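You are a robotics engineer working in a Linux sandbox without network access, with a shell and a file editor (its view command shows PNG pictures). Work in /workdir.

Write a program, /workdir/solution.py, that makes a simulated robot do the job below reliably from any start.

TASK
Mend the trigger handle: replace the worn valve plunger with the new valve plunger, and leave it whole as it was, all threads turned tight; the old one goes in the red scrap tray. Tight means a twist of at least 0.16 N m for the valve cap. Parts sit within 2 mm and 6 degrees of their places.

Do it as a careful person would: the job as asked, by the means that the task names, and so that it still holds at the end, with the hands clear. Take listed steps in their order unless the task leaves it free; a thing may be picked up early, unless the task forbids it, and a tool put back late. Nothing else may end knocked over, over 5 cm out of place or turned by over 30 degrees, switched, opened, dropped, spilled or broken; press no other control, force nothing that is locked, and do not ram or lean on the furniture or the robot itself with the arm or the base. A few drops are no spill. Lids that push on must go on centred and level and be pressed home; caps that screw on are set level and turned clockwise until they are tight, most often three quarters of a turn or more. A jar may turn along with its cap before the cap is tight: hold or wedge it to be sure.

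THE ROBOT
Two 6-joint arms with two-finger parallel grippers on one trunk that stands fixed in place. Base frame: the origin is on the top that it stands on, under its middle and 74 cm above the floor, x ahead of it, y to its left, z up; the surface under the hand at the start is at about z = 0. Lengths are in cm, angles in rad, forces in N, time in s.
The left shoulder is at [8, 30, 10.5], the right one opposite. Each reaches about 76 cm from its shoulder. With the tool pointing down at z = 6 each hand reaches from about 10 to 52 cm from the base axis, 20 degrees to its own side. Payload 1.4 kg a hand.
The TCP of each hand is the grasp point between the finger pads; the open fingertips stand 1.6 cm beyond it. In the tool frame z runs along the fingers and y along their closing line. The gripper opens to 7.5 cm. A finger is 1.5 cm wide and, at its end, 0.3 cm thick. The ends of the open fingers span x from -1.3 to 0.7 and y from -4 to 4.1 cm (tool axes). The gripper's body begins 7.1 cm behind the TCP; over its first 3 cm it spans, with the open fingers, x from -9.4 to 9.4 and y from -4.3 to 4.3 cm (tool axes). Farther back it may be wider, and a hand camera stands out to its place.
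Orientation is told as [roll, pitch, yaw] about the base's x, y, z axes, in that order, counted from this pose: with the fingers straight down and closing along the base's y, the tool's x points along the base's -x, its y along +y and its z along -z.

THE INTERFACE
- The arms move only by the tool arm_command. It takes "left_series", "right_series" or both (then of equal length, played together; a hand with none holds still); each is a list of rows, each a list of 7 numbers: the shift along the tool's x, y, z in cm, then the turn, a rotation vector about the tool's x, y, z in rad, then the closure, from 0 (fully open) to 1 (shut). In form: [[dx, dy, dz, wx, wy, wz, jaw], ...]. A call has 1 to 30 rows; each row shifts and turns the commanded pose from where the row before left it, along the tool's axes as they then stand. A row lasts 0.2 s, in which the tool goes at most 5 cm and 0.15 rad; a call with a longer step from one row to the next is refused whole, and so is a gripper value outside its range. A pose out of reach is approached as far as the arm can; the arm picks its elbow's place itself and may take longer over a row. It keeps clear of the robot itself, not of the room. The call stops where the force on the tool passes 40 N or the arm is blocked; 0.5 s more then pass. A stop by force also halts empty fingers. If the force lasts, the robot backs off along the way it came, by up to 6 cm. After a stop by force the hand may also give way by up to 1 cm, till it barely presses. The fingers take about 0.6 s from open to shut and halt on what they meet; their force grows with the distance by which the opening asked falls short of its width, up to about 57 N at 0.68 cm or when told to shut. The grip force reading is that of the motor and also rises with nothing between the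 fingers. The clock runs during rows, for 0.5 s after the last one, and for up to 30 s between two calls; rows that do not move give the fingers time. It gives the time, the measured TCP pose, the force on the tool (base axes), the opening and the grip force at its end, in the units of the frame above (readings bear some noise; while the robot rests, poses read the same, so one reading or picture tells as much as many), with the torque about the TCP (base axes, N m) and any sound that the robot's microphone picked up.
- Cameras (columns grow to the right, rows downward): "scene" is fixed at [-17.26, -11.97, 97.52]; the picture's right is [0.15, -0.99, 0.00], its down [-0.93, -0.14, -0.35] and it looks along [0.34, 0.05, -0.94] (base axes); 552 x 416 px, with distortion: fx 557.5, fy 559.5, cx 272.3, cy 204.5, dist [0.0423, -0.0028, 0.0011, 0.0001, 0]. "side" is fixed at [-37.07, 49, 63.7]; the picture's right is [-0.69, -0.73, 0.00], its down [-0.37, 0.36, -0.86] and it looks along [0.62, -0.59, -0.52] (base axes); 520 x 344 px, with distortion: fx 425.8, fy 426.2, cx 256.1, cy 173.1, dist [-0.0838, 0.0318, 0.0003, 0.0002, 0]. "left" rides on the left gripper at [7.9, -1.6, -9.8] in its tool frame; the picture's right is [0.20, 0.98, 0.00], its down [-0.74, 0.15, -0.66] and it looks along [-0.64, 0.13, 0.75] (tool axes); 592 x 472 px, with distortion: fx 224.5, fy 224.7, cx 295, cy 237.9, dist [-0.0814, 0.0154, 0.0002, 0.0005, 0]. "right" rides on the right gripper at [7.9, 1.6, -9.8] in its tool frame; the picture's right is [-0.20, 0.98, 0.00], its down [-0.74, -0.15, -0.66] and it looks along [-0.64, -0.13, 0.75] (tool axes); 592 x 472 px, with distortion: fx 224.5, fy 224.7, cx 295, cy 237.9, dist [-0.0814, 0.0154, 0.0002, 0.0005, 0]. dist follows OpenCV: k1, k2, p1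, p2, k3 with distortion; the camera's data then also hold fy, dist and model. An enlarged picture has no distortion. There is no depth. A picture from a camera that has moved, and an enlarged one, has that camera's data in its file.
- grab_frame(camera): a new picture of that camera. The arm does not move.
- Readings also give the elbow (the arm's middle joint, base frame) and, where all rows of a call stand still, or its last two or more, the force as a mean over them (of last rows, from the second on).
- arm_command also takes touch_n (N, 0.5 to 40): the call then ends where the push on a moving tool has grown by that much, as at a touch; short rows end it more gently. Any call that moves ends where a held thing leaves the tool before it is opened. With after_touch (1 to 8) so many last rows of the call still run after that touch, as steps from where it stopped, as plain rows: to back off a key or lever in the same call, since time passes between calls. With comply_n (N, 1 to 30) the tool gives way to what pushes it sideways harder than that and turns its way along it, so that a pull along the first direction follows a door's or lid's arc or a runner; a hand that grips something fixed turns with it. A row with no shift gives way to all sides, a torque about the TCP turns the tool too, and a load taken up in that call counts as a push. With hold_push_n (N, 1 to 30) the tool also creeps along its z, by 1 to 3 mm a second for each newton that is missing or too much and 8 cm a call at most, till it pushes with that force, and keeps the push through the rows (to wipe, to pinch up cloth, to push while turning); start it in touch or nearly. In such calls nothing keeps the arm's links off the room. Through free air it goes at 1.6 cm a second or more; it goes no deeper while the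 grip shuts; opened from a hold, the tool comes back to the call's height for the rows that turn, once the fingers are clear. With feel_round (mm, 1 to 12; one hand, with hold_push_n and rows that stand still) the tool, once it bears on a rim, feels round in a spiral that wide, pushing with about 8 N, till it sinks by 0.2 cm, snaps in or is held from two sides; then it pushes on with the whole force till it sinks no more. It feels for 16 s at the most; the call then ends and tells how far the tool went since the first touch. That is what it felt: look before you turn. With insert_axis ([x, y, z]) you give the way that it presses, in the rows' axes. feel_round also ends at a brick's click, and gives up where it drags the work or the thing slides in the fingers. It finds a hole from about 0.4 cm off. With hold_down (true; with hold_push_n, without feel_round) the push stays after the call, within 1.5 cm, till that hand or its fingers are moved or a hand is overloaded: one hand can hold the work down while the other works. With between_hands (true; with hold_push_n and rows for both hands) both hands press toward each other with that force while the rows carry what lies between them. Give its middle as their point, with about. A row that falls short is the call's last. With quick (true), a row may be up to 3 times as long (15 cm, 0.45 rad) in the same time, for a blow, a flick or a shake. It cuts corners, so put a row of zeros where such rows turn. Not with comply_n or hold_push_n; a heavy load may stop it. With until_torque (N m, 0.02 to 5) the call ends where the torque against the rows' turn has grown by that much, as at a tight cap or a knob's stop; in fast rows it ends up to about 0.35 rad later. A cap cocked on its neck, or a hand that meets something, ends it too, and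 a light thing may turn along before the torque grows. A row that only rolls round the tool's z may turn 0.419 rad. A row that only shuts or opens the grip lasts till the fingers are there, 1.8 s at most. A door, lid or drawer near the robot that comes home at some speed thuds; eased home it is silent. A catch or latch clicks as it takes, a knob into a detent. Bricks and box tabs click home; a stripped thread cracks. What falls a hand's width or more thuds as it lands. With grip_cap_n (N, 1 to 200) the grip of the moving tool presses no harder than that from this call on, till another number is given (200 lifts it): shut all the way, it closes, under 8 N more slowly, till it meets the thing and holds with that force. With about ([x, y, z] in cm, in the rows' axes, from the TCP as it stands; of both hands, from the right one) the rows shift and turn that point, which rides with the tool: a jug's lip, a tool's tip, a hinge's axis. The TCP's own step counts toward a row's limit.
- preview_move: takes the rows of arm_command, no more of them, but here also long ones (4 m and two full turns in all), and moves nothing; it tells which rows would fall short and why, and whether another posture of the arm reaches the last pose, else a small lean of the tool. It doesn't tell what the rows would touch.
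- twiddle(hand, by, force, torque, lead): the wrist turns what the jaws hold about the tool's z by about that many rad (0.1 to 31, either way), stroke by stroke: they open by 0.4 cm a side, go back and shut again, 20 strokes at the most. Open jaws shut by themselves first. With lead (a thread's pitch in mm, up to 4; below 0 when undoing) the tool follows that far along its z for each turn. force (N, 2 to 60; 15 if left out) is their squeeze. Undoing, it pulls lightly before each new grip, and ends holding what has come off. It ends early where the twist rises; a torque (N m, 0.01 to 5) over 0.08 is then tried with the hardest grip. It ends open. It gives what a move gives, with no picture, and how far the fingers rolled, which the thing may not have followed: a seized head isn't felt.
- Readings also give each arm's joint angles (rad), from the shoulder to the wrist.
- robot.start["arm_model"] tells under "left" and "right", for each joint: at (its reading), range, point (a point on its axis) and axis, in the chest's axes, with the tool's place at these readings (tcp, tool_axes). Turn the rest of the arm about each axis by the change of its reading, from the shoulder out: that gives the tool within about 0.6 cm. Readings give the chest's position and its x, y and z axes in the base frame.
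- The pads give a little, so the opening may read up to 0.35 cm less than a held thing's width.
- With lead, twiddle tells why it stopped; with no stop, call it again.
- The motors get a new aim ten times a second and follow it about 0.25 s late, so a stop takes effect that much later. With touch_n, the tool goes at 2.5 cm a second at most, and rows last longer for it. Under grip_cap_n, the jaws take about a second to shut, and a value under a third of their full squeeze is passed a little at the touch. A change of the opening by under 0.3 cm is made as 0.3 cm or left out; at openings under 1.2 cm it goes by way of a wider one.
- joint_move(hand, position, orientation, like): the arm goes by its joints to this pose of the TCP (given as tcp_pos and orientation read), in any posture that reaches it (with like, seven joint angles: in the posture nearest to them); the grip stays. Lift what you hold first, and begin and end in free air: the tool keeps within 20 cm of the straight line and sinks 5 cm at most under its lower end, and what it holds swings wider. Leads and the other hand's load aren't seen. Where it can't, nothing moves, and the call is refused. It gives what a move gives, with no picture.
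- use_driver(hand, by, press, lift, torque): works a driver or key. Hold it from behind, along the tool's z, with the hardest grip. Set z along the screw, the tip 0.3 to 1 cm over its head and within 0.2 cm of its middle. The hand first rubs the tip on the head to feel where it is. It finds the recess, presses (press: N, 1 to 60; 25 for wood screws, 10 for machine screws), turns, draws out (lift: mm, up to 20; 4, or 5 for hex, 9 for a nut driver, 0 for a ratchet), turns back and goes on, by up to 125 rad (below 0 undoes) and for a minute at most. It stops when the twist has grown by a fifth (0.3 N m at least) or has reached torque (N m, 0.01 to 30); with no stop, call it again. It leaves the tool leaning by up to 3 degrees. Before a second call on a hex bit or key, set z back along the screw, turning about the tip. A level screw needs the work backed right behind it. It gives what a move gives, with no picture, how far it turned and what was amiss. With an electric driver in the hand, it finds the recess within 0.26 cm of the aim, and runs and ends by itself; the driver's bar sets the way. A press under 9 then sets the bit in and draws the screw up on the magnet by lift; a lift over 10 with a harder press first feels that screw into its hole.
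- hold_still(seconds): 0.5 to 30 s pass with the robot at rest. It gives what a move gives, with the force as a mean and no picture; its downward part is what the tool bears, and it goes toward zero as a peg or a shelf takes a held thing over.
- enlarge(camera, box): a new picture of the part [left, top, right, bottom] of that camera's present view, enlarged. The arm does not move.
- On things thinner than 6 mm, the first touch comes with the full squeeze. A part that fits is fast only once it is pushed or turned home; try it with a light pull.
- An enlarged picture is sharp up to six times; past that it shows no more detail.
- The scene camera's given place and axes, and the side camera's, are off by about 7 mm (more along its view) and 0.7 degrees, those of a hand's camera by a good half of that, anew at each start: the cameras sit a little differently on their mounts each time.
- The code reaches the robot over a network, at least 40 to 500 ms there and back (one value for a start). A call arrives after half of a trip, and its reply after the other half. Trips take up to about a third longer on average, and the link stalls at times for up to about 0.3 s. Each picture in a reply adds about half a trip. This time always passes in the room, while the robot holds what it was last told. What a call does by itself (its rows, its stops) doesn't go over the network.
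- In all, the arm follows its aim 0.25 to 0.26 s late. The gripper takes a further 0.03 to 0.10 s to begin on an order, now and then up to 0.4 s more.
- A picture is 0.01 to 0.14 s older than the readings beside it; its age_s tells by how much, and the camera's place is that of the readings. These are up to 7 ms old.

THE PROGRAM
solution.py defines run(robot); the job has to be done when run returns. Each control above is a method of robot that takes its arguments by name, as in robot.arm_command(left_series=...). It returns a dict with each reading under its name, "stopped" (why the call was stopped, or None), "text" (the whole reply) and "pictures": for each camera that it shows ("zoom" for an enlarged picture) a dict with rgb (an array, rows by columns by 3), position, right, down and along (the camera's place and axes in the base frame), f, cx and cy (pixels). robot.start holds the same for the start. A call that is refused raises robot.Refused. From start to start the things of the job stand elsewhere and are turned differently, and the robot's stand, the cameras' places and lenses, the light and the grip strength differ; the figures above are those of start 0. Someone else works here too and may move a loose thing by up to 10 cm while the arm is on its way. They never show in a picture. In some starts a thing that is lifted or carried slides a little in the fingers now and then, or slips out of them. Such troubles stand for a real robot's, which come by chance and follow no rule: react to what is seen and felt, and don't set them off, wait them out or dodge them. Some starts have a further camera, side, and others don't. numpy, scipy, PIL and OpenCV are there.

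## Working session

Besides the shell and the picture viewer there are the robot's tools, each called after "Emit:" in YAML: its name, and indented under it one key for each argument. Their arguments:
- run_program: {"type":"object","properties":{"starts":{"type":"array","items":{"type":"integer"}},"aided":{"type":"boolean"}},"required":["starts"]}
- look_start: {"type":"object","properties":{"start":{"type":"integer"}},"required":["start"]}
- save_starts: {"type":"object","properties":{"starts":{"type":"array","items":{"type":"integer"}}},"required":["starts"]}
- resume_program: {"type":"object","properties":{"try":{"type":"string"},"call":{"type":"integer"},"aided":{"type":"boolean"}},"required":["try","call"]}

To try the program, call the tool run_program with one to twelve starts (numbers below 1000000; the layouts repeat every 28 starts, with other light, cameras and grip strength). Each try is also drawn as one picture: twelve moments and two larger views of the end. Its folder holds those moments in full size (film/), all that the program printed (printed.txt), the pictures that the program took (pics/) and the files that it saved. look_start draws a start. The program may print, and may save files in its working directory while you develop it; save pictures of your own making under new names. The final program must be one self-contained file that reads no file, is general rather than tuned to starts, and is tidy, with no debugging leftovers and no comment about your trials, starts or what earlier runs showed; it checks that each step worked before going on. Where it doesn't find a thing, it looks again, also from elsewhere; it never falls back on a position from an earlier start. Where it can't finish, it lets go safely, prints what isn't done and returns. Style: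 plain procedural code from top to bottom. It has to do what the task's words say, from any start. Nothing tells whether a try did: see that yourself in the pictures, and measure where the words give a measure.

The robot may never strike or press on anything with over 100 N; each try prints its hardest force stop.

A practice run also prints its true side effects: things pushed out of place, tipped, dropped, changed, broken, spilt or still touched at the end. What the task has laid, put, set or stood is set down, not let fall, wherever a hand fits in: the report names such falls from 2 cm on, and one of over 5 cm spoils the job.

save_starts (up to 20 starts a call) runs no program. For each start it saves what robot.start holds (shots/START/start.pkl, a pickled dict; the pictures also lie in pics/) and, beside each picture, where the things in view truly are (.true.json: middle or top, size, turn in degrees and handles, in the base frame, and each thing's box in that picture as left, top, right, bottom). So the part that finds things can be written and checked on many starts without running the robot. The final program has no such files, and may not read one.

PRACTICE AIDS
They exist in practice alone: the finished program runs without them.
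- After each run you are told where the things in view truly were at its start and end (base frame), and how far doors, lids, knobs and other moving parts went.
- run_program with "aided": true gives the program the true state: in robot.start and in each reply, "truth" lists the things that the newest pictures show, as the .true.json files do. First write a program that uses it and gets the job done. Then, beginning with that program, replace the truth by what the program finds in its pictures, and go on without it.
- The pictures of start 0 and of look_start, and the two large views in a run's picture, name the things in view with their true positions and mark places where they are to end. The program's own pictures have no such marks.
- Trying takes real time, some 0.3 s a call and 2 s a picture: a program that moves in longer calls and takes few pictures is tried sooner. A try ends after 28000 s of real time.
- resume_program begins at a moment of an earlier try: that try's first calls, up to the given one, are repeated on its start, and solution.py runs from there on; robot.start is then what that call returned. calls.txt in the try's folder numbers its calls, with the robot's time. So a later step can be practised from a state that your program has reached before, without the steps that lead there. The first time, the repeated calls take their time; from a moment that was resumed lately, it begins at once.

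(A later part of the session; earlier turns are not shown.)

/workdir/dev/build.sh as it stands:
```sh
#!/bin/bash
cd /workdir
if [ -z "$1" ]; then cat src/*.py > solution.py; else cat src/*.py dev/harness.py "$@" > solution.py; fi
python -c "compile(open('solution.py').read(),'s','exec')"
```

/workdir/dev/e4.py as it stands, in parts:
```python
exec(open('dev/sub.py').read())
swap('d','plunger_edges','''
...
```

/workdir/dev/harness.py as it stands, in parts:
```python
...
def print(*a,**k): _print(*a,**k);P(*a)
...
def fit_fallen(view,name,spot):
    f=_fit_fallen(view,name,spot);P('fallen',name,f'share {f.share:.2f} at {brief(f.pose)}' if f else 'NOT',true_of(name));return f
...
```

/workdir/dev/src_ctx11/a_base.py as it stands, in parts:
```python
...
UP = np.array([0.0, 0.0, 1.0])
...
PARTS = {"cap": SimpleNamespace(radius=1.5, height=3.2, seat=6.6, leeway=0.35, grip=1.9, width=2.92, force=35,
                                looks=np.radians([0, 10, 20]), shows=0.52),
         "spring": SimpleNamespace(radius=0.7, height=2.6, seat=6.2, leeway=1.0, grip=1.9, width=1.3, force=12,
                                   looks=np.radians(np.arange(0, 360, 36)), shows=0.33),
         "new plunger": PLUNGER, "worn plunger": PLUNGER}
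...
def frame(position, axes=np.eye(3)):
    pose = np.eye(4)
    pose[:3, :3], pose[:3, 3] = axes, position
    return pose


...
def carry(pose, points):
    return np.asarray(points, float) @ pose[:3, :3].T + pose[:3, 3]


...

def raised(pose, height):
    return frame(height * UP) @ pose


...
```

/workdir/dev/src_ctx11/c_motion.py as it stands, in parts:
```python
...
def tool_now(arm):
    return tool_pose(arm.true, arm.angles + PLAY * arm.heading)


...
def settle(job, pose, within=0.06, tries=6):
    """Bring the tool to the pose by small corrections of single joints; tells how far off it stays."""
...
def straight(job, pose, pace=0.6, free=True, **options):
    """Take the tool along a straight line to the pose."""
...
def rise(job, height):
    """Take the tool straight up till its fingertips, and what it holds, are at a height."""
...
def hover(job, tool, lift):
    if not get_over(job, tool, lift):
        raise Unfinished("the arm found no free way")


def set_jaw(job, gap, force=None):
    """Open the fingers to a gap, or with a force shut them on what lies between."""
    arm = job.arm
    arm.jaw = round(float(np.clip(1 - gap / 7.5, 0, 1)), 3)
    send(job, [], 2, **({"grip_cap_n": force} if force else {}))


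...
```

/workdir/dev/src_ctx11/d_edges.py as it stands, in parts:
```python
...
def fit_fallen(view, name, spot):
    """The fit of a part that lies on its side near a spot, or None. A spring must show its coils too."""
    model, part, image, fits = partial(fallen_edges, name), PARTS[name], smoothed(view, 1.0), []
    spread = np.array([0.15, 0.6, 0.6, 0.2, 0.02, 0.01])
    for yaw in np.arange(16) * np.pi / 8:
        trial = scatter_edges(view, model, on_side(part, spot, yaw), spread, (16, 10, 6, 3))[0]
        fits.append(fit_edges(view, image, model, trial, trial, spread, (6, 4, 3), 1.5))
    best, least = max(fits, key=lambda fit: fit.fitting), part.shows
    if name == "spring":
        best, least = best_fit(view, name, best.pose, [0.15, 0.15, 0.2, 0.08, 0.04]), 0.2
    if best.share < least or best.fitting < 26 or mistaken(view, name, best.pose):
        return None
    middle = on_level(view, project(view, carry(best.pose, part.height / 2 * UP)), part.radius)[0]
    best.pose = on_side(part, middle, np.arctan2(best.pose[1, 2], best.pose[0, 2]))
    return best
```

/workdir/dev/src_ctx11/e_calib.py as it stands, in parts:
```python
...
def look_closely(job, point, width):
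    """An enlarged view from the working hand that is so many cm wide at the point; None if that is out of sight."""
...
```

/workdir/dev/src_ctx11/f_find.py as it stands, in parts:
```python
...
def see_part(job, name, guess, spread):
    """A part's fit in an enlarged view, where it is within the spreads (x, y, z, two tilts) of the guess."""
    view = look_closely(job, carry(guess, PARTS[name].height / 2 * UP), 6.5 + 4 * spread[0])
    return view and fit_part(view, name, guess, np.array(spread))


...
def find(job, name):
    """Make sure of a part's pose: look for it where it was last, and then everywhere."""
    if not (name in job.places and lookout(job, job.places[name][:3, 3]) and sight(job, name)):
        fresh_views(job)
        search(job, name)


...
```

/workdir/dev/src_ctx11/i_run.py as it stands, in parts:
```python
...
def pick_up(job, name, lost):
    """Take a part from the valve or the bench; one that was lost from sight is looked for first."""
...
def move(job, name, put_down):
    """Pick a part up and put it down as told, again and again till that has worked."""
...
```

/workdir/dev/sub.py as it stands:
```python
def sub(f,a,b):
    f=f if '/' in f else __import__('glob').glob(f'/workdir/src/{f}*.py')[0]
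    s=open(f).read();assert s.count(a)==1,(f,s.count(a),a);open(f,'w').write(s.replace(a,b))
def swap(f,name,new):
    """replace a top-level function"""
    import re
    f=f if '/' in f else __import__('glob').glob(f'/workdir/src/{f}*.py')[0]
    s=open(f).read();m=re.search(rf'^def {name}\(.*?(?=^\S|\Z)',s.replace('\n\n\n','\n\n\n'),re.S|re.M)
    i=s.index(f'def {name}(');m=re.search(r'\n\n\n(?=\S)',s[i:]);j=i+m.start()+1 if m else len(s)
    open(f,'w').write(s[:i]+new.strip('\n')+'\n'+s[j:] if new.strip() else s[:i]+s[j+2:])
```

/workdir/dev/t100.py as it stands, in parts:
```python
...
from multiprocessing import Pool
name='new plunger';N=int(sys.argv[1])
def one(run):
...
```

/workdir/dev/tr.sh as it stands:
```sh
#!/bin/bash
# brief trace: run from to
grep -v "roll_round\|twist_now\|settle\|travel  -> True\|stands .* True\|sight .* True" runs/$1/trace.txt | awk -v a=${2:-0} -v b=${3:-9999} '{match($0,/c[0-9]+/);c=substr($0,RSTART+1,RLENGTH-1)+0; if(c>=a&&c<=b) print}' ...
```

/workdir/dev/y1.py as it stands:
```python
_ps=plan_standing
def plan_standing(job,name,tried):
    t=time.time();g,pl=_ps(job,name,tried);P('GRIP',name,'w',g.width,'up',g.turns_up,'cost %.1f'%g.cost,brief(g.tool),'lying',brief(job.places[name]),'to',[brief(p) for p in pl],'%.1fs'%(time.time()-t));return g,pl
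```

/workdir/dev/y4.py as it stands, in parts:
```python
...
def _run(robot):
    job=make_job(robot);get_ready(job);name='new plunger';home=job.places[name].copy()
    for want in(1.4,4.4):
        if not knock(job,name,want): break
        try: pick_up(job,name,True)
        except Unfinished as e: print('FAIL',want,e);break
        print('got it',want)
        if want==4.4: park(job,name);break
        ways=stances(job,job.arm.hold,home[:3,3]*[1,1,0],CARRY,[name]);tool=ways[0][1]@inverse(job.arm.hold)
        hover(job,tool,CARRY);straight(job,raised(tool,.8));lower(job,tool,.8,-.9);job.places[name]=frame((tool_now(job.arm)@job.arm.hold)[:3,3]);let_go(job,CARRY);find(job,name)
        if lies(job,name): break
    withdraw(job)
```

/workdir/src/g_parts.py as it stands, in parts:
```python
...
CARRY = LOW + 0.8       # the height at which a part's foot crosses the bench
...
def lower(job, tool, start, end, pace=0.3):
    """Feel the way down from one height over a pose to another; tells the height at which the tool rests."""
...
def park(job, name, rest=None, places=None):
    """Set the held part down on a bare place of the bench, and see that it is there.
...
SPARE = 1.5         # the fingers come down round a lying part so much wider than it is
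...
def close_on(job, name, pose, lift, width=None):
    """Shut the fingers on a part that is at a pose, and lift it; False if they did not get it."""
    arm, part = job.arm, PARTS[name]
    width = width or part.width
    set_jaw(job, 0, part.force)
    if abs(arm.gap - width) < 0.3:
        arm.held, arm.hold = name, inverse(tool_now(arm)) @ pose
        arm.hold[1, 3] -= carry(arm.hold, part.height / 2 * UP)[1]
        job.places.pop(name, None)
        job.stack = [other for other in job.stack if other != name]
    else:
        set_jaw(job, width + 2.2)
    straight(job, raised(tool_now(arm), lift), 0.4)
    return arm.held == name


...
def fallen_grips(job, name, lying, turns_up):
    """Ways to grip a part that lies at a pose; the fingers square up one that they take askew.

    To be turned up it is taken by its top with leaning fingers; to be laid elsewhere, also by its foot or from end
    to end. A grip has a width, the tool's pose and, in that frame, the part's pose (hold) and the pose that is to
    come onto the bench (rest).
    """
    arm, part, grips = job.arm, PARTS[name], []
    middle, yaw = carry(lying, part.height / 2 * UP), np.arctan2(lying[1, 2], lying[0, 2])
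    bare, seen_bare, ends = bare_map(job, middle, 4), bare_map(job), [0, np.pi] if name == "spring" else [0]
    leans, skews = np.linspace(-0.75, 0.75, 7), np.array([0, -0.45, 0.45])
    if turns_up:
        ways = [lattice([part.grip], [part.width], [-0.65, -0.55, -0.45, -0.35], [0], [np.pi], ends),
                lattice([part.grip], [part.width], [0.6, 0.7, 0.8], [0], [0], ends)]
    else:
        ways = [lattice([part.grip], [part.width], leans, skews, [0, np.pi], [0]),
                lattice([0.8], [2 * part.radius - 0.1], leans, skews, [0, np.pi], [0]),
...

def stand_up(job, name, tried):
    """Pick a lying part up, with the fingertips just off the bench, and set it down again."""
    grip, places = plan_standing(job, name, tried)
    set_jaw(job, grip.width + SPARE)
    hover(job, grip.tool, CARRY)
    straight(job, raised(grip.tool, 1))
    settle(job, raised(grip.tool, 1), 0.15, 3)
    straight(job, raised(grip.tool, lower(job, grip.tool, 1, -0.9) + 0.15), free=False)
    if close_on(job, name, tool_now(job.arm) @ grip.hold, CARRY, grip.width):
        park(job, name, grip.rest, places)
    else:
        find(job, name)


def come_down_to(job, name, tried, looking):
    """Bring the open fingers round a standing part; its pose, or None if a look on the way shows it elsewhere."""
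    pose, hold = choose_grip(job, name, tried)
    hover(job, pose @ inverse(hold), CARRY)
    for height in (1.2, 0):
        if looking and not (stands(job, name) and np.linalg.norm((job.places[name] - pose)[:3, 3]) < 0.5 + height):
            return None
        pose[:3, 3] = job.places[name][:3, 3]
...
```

```bash
cd /workdir && for s in 9 14 3 13 12 18; do echo "== $s"; grep -h "KNOCK\|GRIP\|close_on\|no knock\|!!\|KEY\|FAIL\|> search" runs/046_start$s/trace.txt | sed 's/slack \[[^]]*\]//; s/  */ /g; s/tilt\[[^]]*\]//g; s/new plunger//; s/ to \[.*//' | cut -c1-130; done; dev/tr.sh 046_start9 28 50 170
```

```text
== 9
[39s c18] > search 
[45s c20] KNOCK [ 0.93 0.37 -0. ] expect width 1.4
[65s c29] GRIP  w 1.4 up False cost 6.4 [ 7.29 -12.22 1.75]  lying [ 6.54 -12.48 0.75] 
[99s c42] close_on  5.30 1.40 -> True tcp [ 7.42 -12.52 6.67]  gap 1.36 foot [ 6.64 -12.79 5.65] 
[105s c43] KEY stopped in row 4 (right hand) the held thing left the tool; the commanded pose is now the measured one
[105s c43] FAIL 1.4 the  slipped out of the fingers
== 14
[38s c18] > search 
[43s c20] KNOCK [-0.17 0.99 0. ] expect width 4.4
[66s c31] GRIP  w 4.4 up False cost 7.9 [18.96 18.27 1.75]  lying [19.17 16.03 0.75] 
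[98s c43] close_on  5.30 4.40 -> True tcp [18.91 18.43 6.82]  gap 4.43 foot [19.17 16.2 5.78] 
[132s c60] GRIP  w 0.8 up True cost -0.4 [24.46 48.01 1.8 ]  lying [26.96 51.64 0.75] 
[164s c73] close_on  5.30 0.80 -> True tcp [24.58 47.85 6.29]  gap 0.77 foot [27.1 51.54 5.23] 
[214s c95] close_on  5.30 -> True tcp [23.97 15.72 10.13]  gap 0.76 foot [24.04 15.66 5.13] 
[238s c108] KNOCK [-0.17 0.99 0. ] expect width 4.4
[259s c117] GRIP  w 4.4 up False cost 9.7 [18.62 18.36 1.75]  lying [19.15 16.18 0.75] 
[290s c129] close_on  5.30 4.40 -> True tcp [18.54 18.65 6.89]  gap 4.46 foot [18.63 16.41 5.84] 
[321s c145] GRIP  w 0.8 up True cost -0.8 [24.8 47.95 1.72]  lying [26.66 52.13 0.75] 
[358s c161] close_on  5.30 0.80 -> True tcp [24.59 47.58 6.35]  gap 0.77 foot [26.43 51.71 5.26] 
[406s c182] close_on  5.30 -> True tcp [23.79 15.61 10.02]  gap 0.77 foot [23.89 15.5 5.08] 
== 3
[32s c18] > search 
[36s c20] KNOCK [-0.25 -0.97 -0. ] expect width 1.4
[53s c29] GRIP  w 1.4 up False cost 7.0 [20.69 11.31 1.75]  lying [21.09 12. 0.75] 
[79s c42] close_on  5.30 1.40 -> True tcp [20.81 11.49 7.04]  gap 1.35 foot [21.22 12.19 6.02] 
[102s c60] GRIP  w 0.8 up True cost -0.4 [22.52 44.33 1.77]  lying [24.17 48.51 0.75] 
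[128s c76] close_on  5.30 0.80 -> True tcp [22.34 44.33 6.76]  gap 0.78 foot [23.94 48.56 5.69] 
[176s c95] close_on  5.30 -> True tcp [ 3.64 12.6 9.91]  gap 0.75 foot [ 3.61 12.66 5.1 ] 
[196s c108] KNOCK [0.99 0.12 0. ] expect width 1.4
[211s c117] GRIP  w 1.4 up False cost 7.7 [22.18 12.92 1.81]  lying [21.86 12.9 0.75] 
[237s c131] close_on  5.30 1.40 -> True tcp [22.14 12.99 7.04]  gap 1.33 foot [21.82 12.98 5.95] 
[267s c148] GRIP  w 0.8 up False cost 6.0 [ 1.05 54.1 1.75]  lying [-2.76 53.56 0.75] 
[293s c162] close_on  5.30 0.80 -> True tcp [ 1.01 53.85 6.2 ]  gap 0.78 foot [-2.77 53.24 5.21] 
[314s c178] GRIP  w 0.8 up True cost -0.8 [23.7 43.06 1.72]  lying [24.06 47.62 0.75] 
[338s c191] close_on  5.30 0.80 -> True tcp [23.83 42.91 6.63]  gap 0.78 foot [24.17 47.51 5.54] 
[390s c213] close_on  5.30 -> True tcp [ 3.97 12.07 10.04]  gap 0.78 foot [ 3.93 12.1 5.29] 
== 13
[33s c18] > search 
[36s c20] KNOCK [-0.83 0.55 0. ] expect width 4.4
[56s c30] GRIP  w 4.4 up False cost 7.6 [ 42.67 -20.76 1.75]  lying [ 44.48 -22.09 0.75] 
[82s c42] close_on  5.30 4.40 -> True tcp [ 42.61 -20.72 6.9 ]  gap 4.42 foot [ 44.46 -22. 5.87] 
[105s c57] GRIP  w 0.8 up True cost -0.8 [ 33.76 -39.22 1.72]  lying [ 38.07 -40.73 0.75] 
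[136s c72] close_on  5.30 0.80 -> True tcp [ 33.28 -39.12 6.74]  gap 0.77 foot [ 37.59 -40.7 5.74] 
[174s c91] close_on  5.30 -> True tcp [ 29.99 -28.38 9.98]  gap 0.77 foot [ 30.03 -28.41 5.16] 
[195s c104] KNOCK [ 0.55 -0.83 -0. ] expect width 4.4
[231s c124] close_on  5.30 -> True tcp [ 45.22 -22.24 10.38]  gap 0.77 foot [ 45.15 -22.26 5.5 ] 
== 12
[26s c14] > search 
[32s c16] KNOCK [-0.55 0.84 0. ] expect width 1.4
[51s c27] GRIP  w 4.4 up False cost 8.2 [ 8.37 -8.19 1.76]  lying [ 8.73 -10.42 0.75] 
[76s c37] close_on  5.30 4.40 -> False tcp [ 8.71 -8.59 8.01]  gap 6.66
[79s c40] GRIP  w 1.4 up False cost 7.1 [ 7.22 -9.09 1.81]  lying [ 7.46 -9.3 0.75] 
[104s c51] close_on  5.30 1.40 -> True tcp [ 7.33 -9.24 7.8 ]  gap 1.34 foot [ 7.53 -9.42 6.74] 
[124s c63] GRIP  w 0.8 up True cost -0.4 [ 17. -11.11 1.8 ]  lying [15.9 -6.83 0.75] 
[148s c73] close_on  5.30 0.80 -> True tcp [ 16.93 -11.42 7.63]  gap 0.8 foot [15.8 -7.05 6.53] 
[190s c93] close_on  5.30 -> True tcp [ 41.36 -13.3 10.17]  gap 0.77 foot [ 41.51 -13.83 5.39] 
[215s c104] KNOCK [-0.04 1. -0. ] expect width 4.4
[241s c115] GRIP  w 0.8 up True cost 5.1 [ 8.99 -6.49 1.79]  lying [ 8.14 -10.6 0.75] 
[251s c118] KEY right hand out of reach, approached as far as the arm can row 4 (row 4: the arm would meet the robot's body; short
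[252s c120] KEY right hand out of reach, approached as far as the arm can row 1 (row 1: the arm would meet the robot's body; short
[254s c122] KEY right hand out of reach, approached as far as the arm can row 1 (row 1: the arm would meet the robot's body; short
[256s c124] KEY right hand out of reach, approached as far as the arm can row 1 (row 1: the arm would meet the robot's body; short
[258s c126] KEY right hand out of reach, approached as far as the arm can row 2 (row 2: the arm would meet the robot's body; short
[265s c130] KEY right hand out of reach, approached as far as the arm can row 10 (row 10: joint 4 at its end (1 is at the shoulder
[265s c130] close_on  5.30 0.80 -> False tcp [ 9.5 -5.73 12.26]  gap 3.01
[269s c133] GRIP  w 1.4 up False cost 8.4 [ 8.18 -9.8 1.76]  lying [ 7.88 -10.78 0.75] 
[293s c143] close_on  5.30 1.40 -> False tcp [ 8.49 -9.88 9. ]  gap 3.58
[297s c146] GRIP  w 1.4 up False cost 9.8 [ -1.09 -11.02 1.81]  lying [ -0.96 -11.42 0.75] 
[327s c159] close_on  5.30 1.40 -> True tcp [ -0.76 -11.11 8.26]  gap 1.34 foot [ -0.96 -11.41 7.22] 
[348s c172] GRIP  w 0.8 up True cost 1.2 [ 19.52 -12.65 1.8 ]  lying [18.1 -8.48 0.75] 
[372s c183] close_on  5.30 0.80 -> True tcp [ 19.41 -12.85 7.13]  gap 0.77 foot [17.96 -8.65 6.1 ] 
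[415s c206] close_on  5.30 -> True tcp [ 41.83 -13.17 10.53]  gap 0.77 foot [ 42.03 -13.64 5.37] 
== 18
[28s c18] > search 
[34s c20] KNOCK [0.37 0.93 0. ] expect width 1.4
[57s c34] GRIP  w 0.8 up False cost 6.5 [53.23 35.52 1.76]  lying [52.47 32. 0.75] 
[81s c47] close_on  5.30 0.80 -> True tcp [53.51 35.51 7.1 ]  gap 0.76 foot [52.76 32. 6.05] 
[104s c61] GRIP  w 0.8 up True cost -0.6 [23.92 22.26 1.8 ]  lying [23.73 17.85 0.75] 
[129s c74] close_on  5.30 0.80 -> True tcp [24.05 22.22 7.03]  gap 0.76 foot [23.83 17.85 5.93] 
[165s c95] close_on  5.30 -> True tcp [17.71 10. 9.77]  gap 0.76 foot [17.69 10.04 4.92] 
[190s c110] KNOCK [-0.7 -0.72 -0. ] expect width 4.4
[224s c127] close_on  5.30 -> True tcp [51.58 31.28 11.28]  gap 0.76 foot [52.21 31.29 6.35] 
[65s c29] fit new plunger NONE 
[65s c29] fallen new plunger share 0.57 at [ 6.54 -12.48 0.75] tilt[54.1 18.8] 
[65s c29] find new plunger -> None 
[65s c29] > take_from_bench new plunger
[65s c29] > stand_up new plunger
[65s c29] GRIP new plunger w 1.4 up False cost 6.4 [ 7.29 -12.22 1.75] tilt[0. 0.] lying [ 6.54 -12.48 0.75] tilt[54.1 18.8] to ['[ 0. -60. 0.] tilt[ 0. -0.]', '[ 26. -58
[92s c39] lower 1 -0.90 -> -0.36 tcp [ 7.26 -12.25 1.39] tilt[-0.1 0. ] gap 3.04
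[99s c42] close_on new plunger 5.30 1.40 -> True tcp [ 7.42 -12.52 6.67] tilt[ 0.1 -0.6] gap 1.36 foot [ 6.64 -12.79 5.65] tilt[54.1 18.7]
[99s c42] > park new plunger
[105s c43] KEY stopped in row 4 (right hand) the held thing left the tool; the commanded pose is now the measured one
[105s c43] FAIL 1.4 the new plunger slipped out of the fingers
[108s c45] END
```

```bash
cd /workdir && for r in "26 40" "131 146"; do set -- $r; grep -v "twist_now" runs/046_start12/trace.txt | awk -v a=$1 -v b=$2 '{match($0,/c[0-9]+/);c=substr($0,RSTART+1,RLENGTH-1)+0; if(c>=a&&c<=b) print}' | sed 's/  */ /g; s/ to \[.*//' | cut -c1-170; done; python - <<'E'
import pickle,numpy as np
np.set_printoptions(precision=2,suppress=True,linewidth=200)
for m in pickle.load(open('/workdir/runs/046_start12/moves.pkl','rb')):
    if 28<=m['call']<=37 or 134<=m['call']<=143: print(m['call'],m['tag'].split('/')[-1],m['tool'][:3,3],m['q'],(m['slack']*1e3).round(),m['F'],m['gap'])
E
```

```text
[51s c27] fit new plunger NONE 
[51s c27] fallen new plunger share 0.63 at [ 8.73 -10.42 0.75] tilt[-15.3 55.2] 
[51s c27] sight new plunger -> True 
[51s c27] find new plunger -> None 
[51s c27] > take_from_bench new plunger
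[51s c27] > stand_up new plunger
[51s c27] GRIP new plunger w 4.4 up False cost 8.2 [ 8.37 -8.19 1.76] tilt[-13.7 -3.8] lying [ 8.73 -10.42 0.75] tilt[-15.3 55.2]
[60s c29] travel -> True tcp [ 8.28 -8.18 6.94] tilt[-13.7 -3.8] slack [ -9 11 11 -9 -21 14] gap 5.92
[63s c30] settle 0.15 3 -> 0.18 tcp [ 8.32 -8.18 2.93] tilt[-13.8 -3.7] slack [ -5 13 17 -18 -12 -10] gap 5.92
[66s c33] lower 1 -0.90 -> 0.74 tcp [ 8.41 -8.05 2.5 ] tilt[-13.5 -3.3] slack [ 8 26 29 -32 24 -8] gap 5.92
[76s c37] close_on new plunger 5.30 4.40 -> False tcp [ 8.71 -8.59 8.01] tilt[-13. -5.7] slack [ 15 -20 -17 9 1 11] gap 6.66
[76s c37] > find new plunger
[79s c38] travel -> True tcp [ 9.13 -10.52 11.03] tilt[ 1.2 16.6] slack [ 18 -13 19 -19 12 -7] gap 6.66
[79s c38] lookout [ 8.73 -10.42 0.75] -> True 
[79s c40] fit new plunger NONE 
[79s c40] fallen new plunger share 0.62 at [ 7.46 -9.3 0.75] tilt[-43. 37.9] 
[79s c40] sight new plunger -> True 
[79s c40] find new plunger -> None 
[79s c40] stand_up new plunger -> None 
[79s c40] > stand_up new plunger
[79s c40] GRIP new plunger w 1.4 up False cost 7.1 [ 7.22 -9.09 1.81] tilt[-20.6 18.2] lying [ 7.46 -9.3 0.75] tilt[-43. 37.9]
[269s c131] travel -> True tcp [ 8.25 -10.53 11.72] tilt[-0.3 17.8] slack [ 23 -18 36 -34 -12 23] gap 3.01
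[269s c131] lookout [ 8.14 -10.6 0.75] -> True 
[269s c133] fit new plunger NONE 
[269s c133] fallen new plunger share 0.57 at [ 7.88 -10.78 0.75] tilt[10.9 56.3] 
[269s c133] sight new plunger -> True 
[269s c133] find new plunger -> None 
[269s c133] stand_up new plunger -> None 
[269s c133] > stand_up new plunger
[269s c133] GRIP new plunger w 1.4 up False cost 8.4 [ 8.18 -9.8 1.76] tilt[ -8.5 -11.4] lying [ 7.88 -10.78 0.75] tilt[10.9 56.3]
[279s c135] travel -> True tcp [ 8.45 -9.18 7.29] tilt[ -8.3 -10.8] slack [ 26 8 30 -34 -16 -6] gap 3.01
[281s c136] settle 0.15 3 -> 0.16 tcp [ 8.23 -9.73 2.9 ] tilt[ -8.4 -10.8] slack [ 24 21 28 -32 -15 17] gap 3.01
[285s c139] lower 1 -0.90 -> 0.80 tcp [ 8.19 -9.75 2.56] tilt[ -8.5 -11.1] slack [ 17 33 41 -54 -7 16] gap 2.98
[293s c143] close_on new plunger 5.30 1.40 -> False tcp [ 8.49 -9.88 9. ] tilt[ -8.8 -12.6] slack [ 17 -25 3 -9 1 17] gap 3.58
[293s c143] > find new plunger
[297s c144] travel -> True tcp [ 7.92 -10.7 11.51] tilt[-0.4 17.5] slack [ 26 -13 37 -36 -12 19] gap 3.58
[297s c144] lookout [ 7.88 -10.78 0.75] -> True 
[297s c146] fit new plunger NONE 
[297s c146] fallen new plunger share 0.56 at [ -0.96 -11.42 0.75] tilt[11.8 56.1] 
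[297s c146] sight new plunger -> True 
[297s c146] find new plunger -> None 
[297s c146] stand_up new plunger -> None 
[297s c146] > stand_up new plunger
[297s c146] GRIP new plunger w 1.4 up False cost 9.8 [ -1.09 -11.02 1.81] tilt[16.8 21.7] lying [ -0.96 -11.42 0.75] tilt[11.8 56.1]
28 stand_up [  8.02 -11.63  10.95] [ 1.4  -0.51  2.25  1.    1.5   0.57] [ -9. -10. -21.  12. -16. -16.] [-1.4  0.  -4. ] 5.92
29 travel [ 8.28 -8.18  6.94] [ 1.24 -0.01  2.11  1.08  1.35  1.  ] [ -9.  11.  11.  -9. -21.  14.] [0.8 0.1 3.2] 5.92
30 stand_up [ 8.32 -8.18  2.93] [1.23 0.06 2.22 0.91 1.35 0.98] [ -5.  13.  17. -18. -12. -10.] [-2.   0.2  2.8] 5.92
31 lower [ 8.36 -8.13  2.61] [1.24 0.06 2.23 0.89 1.35 1.  ] [  2.  17.  17. -18.  10.   6.] [1.7 0.  5. ] 5.92
32 lower [ 8.36 -8.11  2.55] [1.23 0.06 2.23 0.88 1.35 0.99] [ -6.  22.  21. -24.   7. -17.] [-1.1  0.2  5.9] 5.92
33 lower [ 8.41 -8.05  2.5 ] [1.24 0.06 2.23 0.88 1.35 0.98] [  8.  26.  29. -32.  24.  -8.] [2.7 1.  9.8] 5.92
34 stand_up [ 8.55 -8.28  2.66] [1.23 0.06 2.22 0.9  1.36 1.  ] [ -3.  12. -17.   9.  14.   8.] [-3.4 -4.9 -0.9] 5.92
35 close_on [ 8.67 -8.45  2.66] [1.23 0.06 2.22 0.91 1.37 1.  ] [ -2.  10. -14.  -1.   4.   4.] [-1.  -1.3  0. ] 0.0
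36 close_on [ 8.71 -8.57  2.74] [1.23 0.06 2.22 0.92 1.37 1.  ] [ -1.  10. -12.  -9.   1.   6.] [-2.2 -4.9 -0.4] 6.66
37 close_on [ 8.71 -8.59  8.01] [ 1.23 -0.    2.06  1.15  1.37  1.  ] [ 15. -20. -17.   9.   1.  11.] [ 1.8 -1.6 -4.5] 6.66
134 stand_up [  8.2  -10.4   11.74] [ 1.4  -0.48  2.21  0.99  1.5   0.58] [ 22. -16.  35. -28. -11.  14.] [2.8 3.2 3.7] 3.01
135 travel [ 8.45 -9.18  7.29] [1.38 0.1  1.98 1.17 1.44 0.47] [ 26.   8.  30. -34. -16.  -6.] [ 0.5 -0.8  2. ] 3.01
136 stand_up [ 8.23 -9.73  2.9 ] [1.39 0.14 2.12 0.99 1.44 0.48] [ 24.  21.  28. -32. -15.  17.] [1.4 0.  3.1] 3.01
137 lower [ 8.25 -9.76  2.61] [1.38 0.15 2.13 0.98 1.44 0.48] [ 22.  22.  30. -35.  -9.  18.] [1.8 0.1 5.3] 3.01
138 lower [ 8.24 -9.76  2.6 ] [1.39 0.15 2.13 0.98 1.44 0.48] [ 23.  27.  37. -46.   4.  16.] [1.4 1.4 7. ] 3.01
139 lower [ 8.19 -9.75  2.56] [1.38 0.15 2.13 0.98 1.44 0.48] [ 17.  33.  41. -54.  -7.  16.] [0.3 0.4 9.5] 2.98
140 stand_up [ 8.23 -9.97  3.07] [1.38 0.16 2.11 1.01 1.44 0.48] [26. 15.  1. -6.  3. 17.] [ 1.  -4.9 -1.3] 3.01
141 close_on [ 8.22 -9.97  3.11] [1.39 0.16 2.11 1.01 1.44 0.48] [25. 14.  2. -9.  2. 17.] [-0.1 -3.3 -1.1] 0.0
142 close_on [ 8.22 -9.96  3.12] [1.39 0.16 2.11 1.02 1.44 0.48] [25. 14.  3. -9.  2. 17.] [ 0.1 -3.9 -1.6] 3.58
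143 close_on [ 8.49 -9.88  9.  ] [1.37 0.09 1.94 1.26 1.44 0.48] [ 17. -25.   3.  -9.   1.  17.] [-0.9  0.8 -3.4] 3.58
```

```bash
cd /workdir && python - <<'E'
exec(open('dev/sub.py').read())
swap('g','stand_up','''
def stand_up(job, name, tried):
    """Pick a lying part up, after a last look and with the fingertips just off the bench, and set it down again."""
    grip, places = plan_standing(job, name, tried)
    set_jaw(job, grip.width + SPARE)
    hover(job, grip.tool, CARRY)
    middle = middle_of(name, job.places[name])
    view = look_closely(job, middle, 9)
    fit = view and fit_fallen(view, name, middle)
    shift = middle_of(name, fit.pose) - middle if fit else np.zeros(3)
    tool = frame(shift) @ grip.tool
    if np.linalg.norm(shift) < 1.5:
        straight(job, raised(tool, 1))
        if settle(job, raised(tool, 1), 0.15, 3) < 0.6:
            straight(job, raised(tool, lower(job, tool, 1, -0.9) + 0.15), free=False)
            if close_on(job, name, tool_now(job.arm) @ grip.hold, CARRY, grip.width):
                park(job, name, grip.rest, places)
                return
    rise(job, CARRY)
    find(job, name)
''')
sub('a','''def raised(pose, height):''','''def middle_of(name, pose):
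    return carry(pose, PARTS[name].height / 2 * UP)


def raised(pose, height):''')
sub('g','carry(lying, part.height / 2 * UP)','middle_of(name, lying)')
sub('g','carry(arm.hold, part.height / 2 * UP)[1]','middle_of(name, arm.hold)[1]')
sub('f','carry(guess, PARTS[name].height / 2 * UP)','middle_of(name, guess)')
sub('d','carry(best.pose, part.height / 2 * UP)','middle_of(name, best.pose)')
E
grep -n "height / 2" src/*.py | cut -c1-150; awk 'length>120' src/*.py
python - <<'E'
s=open('/workdir/dev/y4.py').read()
s=s.replace("try: pick_up(job,name,True)\n","try: move(job,name,lambda j,n:True) if not find(job,name) else 0\n")
open('/workdir/dev/y4.py','w').write(s)
E
dev/build.sh dev/y1.py dev/y4.py
```

```text
src/a_base.py:83:    return carry(pose, PARTS[name].height / 2 * UP)
src/d_edges.py:294:    return flat(*middle[:2], yaw) @ frame([-part.height / 2, 0, part.radius], turn([0, np.pi / 2, 0]))
src/f_find.py:29:    row, column, seen = laid_flat(view, height / 2)
src/f_find.py:116:    middle = place + PARTS[name].height / 2 * UP
src/g_parts.py:255:                lattice([part.height / 2], [part.height - 0.1], leans, skews / 2.2, [-np.pi / 2, np.pi / 2], [0])]
```

Emit:
run_program:
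  starts: [12,9,16,25,17,22]
  aided: false

```text
start 12: the program ran to its end; ended at 660 s after 323 calls; force stops 0; side effects: none; picture: runs/047_start12/film.png
truly, at the start (base frame, cm): new valve plunger middle [8.0, -12.4, 2.3], turned 45.0 degrees; valve cap middle [39.2, -24.4, 7.6], turned 135.0 degrees; red scrap tray top [67.5, -37.4, 0.4], turned 108.0 degrees; leaflet middle [30.1, -47.6, 13.3], turned 122.0 degrees; spares board middle [24.4, -6.0, 0.8], turned 135.0 degrees; red scrap tray middle [67.5, -37.4, 1.5], turned 108.0 degrees
truly, at the end (base frame, cm): new valve plunger middle [31.5, -2.1, 0.7], turned 164.0 degrees; valve cap middle [39.2, -24.4, 7.6], turned 135.0 degrees; red scrap tray top [67.5, -37.4, 0.4], turned 108.0 degrees; spares board middle [24.5, -5.5, 0.8], turned 137.0 degrees
got it 1.4
FAIL 4.4 the new plunger could not be picked up

start 9: the program ran to its end; ended at 529 s after 237 calls; force stops 0; side effects: none; picture: runs/047_start9/film.png
truly, at the start (base frame, cm): new valve plunger middle [6.0, -12.6, 2.3], turned 30.0 degrees; valve cap middle [14.5, -20.0, 7.6], turned -90.0 degrees; red scrap tray top [22.6, 8.2, 0.4], turned -120.0 degrees; spares board middle [12.0, -43.5, 0.8], turned -90.0 degrees; leaflet middle [35.3, -28.4, 13.3], turned -71.0 degrees; red scrap tray middle [22.6, 8.2, 1.5], turned -120.0 degrees; plain trigger housing middle [46.9, -70.9, 2.3], turned -91.0 degrees; returns bench stock tray middle [50.0, -71.0, 2.3], turned -89.0 degrees; plain trigger housing middle [53.1, -70.8, 2.3], turned -86.0 degrees
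truly, at the end (base frame, cm): new valve plunger middle [3.9, -12.2, 2.3], turned -29.0 degrees; valve cap middle [14.5, -20.0, 7.6], turned -90.0 degrees; red scrap tray top [22.6, 8.2, 0.4], turned -120.0 degrees; red scrap tray middle [22.6, 8.2, 1.5], turned -120.0 degrees; leaflet middle [35.9, -28.5, 13.3], turned -71.0 degrees
got it 1.4
Picking up again: the new plunger slipped out of the fingers.
got it 4.4

start 16: the program ran to its end; ended at 310 s after 183 calls; force stops 0; side effects: none; picture: runs/047_start16/film.png
truly, at the start (base frame, cm): new valve plunger middle [11.8, -18.4, 2.3], turned -46.0 degrees; valve cap middle [39.2, -24.4, 7.6], turned 135.0 degrees; red scrap tray top [60.5, -32.8, 0.4], turned 129.0 degrees; leaflet middle [30.6, -49.6, 13.3], turned 128.0 degrees; red scrap tray middle [60.5, -32.8, 1.5], turned 129.0 degrees; spares board middle [24.4, -6.0, 0.8], turned 135.0 degrees
truly, at the end (base frame, cm): new valve plunger middle [22.0, -16.4, 2.3], turned -35.0 degrees; valve cap middle [39.2, -24.4, 7.6], turned 135.0 degrees; red scrap tray top [60.5, -32.8, 0.4], turned 129.0 degrees; spares board middle [24.4, -6.0, 0.8], turned 135.0 degrees; leaflet middle [30.6, -49.6, 13.3], turned 128.0 degrees; plain trigger housing middle [-19.7, -11.3, 2.3], turned 134.0 degrees; red scrap tray middle [60.5, -32.8, 1.5], turned 129.0 degrees
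got it 1.4
got it 4.4

start 25: the program ran to its end; ended at 630 s after 334 calls; force stops 0; side effects: none; picture: runs/047_start25/film.png
truly, at the start (base frame, cm): new valve plunger middle [20.9, 22.3, 2.3], turned 41.0 degrees; valve cap middle [14.5, 20.0, 7.6], turned -90.0 degrees; red scrap tray top [12.7, 49.5, 0.4], turned -115.0 degrees; plain trigger housing middle [46.9, -30.9, 2.3], turned -91.0 degrees; leaflet middle [41.3, 24.0, 13.3], turned -103.0 degrees; returns bench stock tray middle [50.0, -31.0, 2.3], turned -89.0 degrees; plain trigger housing middle [53.1, -30.8, 2.3], turned -86.0 degrees; red scrap tray middle [12.7, 49.5, 1.5], turned -115.0 degrees; spares board middle [12.0, -3.5, 0.8], turned -90.0 degrees
truly, at the end (base frame, cm): new valve plunger middle [23.6, 30.0, 2.3], turned 160.0 degrees; valve cap middle [14.5, 20.0, 7.6], turned -90.0 degrees; red scrap tray top [12.7, 49.5, 0.4], turned -115.0 degrees; plain trigger housing middle [46.9, -30.9, 2.3], turned -91.0 degrees; returns bench stock tray middle [50.0, -31.0, 2.3], turned -89.0 degrees; plain trigger housing middle [53.1, -30.8, 2.3], turned -86.0 degrees; leaflet middle [41.3, 24.0, 13.3], turned -103.0 degrees; red scrap tray middle [12.7, 49.5, 1.5], turned -115.0 degrees; spares board middle [12.0, -3.5, 0.8], turned -90.0 degrees
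got it 1.4
got it 4.4

start 17: the program ran to its end; ended at 275 s after 134 calls; force stops 0; side effects: none; picture: runs/047_start17/film.png
truly, at the start (base frame, cm): new valve plunger middle [11.7, 3.7, 2.3], turned 92.0 degrees; valve cap middle [14.5, 20.0, 7.6], turned -90.0 degrees; red scrap tray top [17.4, 53.0, 0.4], turned -112.0 degrees; plain trigger housing middle [46.9, -30.9, 2.3], turned -91.0 degrees; returns bench stock tray middle [50.0, -31.0, 2.3], turned -89.0 degrees; plain trigger housing middle [53.1, -30.8, 2.3], turned -86.0 degrees; leaflet middle [46.7, 23.6, 13.3], turned -71.0 degrees; red scrap tray middle [17.4, 53.0, 1.5], turned -112.0 degrees; spares board middle [12.0, -3.5, 0.8], turned -90.0 degrees
truly, at the end (base frame, cm): new valve plunger middle [23.9, 16.1, 2.3], turned 7.0 degrees; valve cap middle [14.5, 20.0, 7.6], turned -90.0 degrees; red scrap tray top [17.4, 53.0, 0.4], turned -112.0 degrees; plain trigger housing middle [46.9, -30.9, 2.3], turned -91.0 degrees; returns bench stock tray middle [50.0, -31.0, 2.3], turned -89.0 degrees; plain trigger housing middle [53.1, -30.8, 2.3], turned -86.0 degrees; leaflet middle [46.7, 23.6, 13.3], turned -71.0 degrees; spares board middle [12.0, -3.5, 0.8], turned -90.0 degrees; red scrap tray middle [17.4, 53.0, 1.5], turned -112.0 degrees
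got it 1.4
got it 4.4

start 22: the program ran to its end; ended at 386 s after 199 calls; force stops 0; side effects: none; picture: runs/047_start22/film.png
truly, at the start (base frame, cm): new valve plunger middle [22.1, 18.3, 2.3], turned 93.0 degrees; valve cap middle [14.5, 20.0, 7.6], turned -90.0 degrees; red scrap tray top [10.9, 48.0, 0.4], turned -99.0 degrees; leaflet middle [40.4, 25.1, 13.3], turned -90.0 degrees; plain trigger housing middle [46.9, -30.9, 2.3], turned -91.0 degrees; returns bench stock tray middle [50.0, -31.0, 2.3], turned -89.0 degrees; plain trigger housing middle [53.1, -30.8, 2.3], turned -86.0 degrees; red scrap tray middle [10.9, 48.0, 1.5], turned -99.0 degrees; spares board middle [12.0, -3.5, 0.8], turned -90.0 degrees
truly, at the end (base frame, cm): new valve plunger middle [24.0, 16.4, 2.3], turned 74.0 degrees; valve cap middle [14.5, 20.0, 7.6], turned -90.0 degrees; red scrap tray top [10.9, 48.0, 0.4], turned -99.0 degrees; plain trigger housing middle [46.9, -30.9, 2.3], turned -91.0 degrees; returns bench stock tray middle [50.0, -31.0, 2.3], turned -89.0 degrees; plain trigger housing middle [53.1, -30.8, 2.3], turned -86.0 degrees; leaflet middle [40.4, 25.1, 13.3], turned -90.0 degrees; spares board middle [12.0, -3.5, 0.8], turned -90.0 degrees; red scrap tray middle [10.9, 48.0, 1.5], turned -99.0 degrees
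got it 1.4
got it 4.4
```

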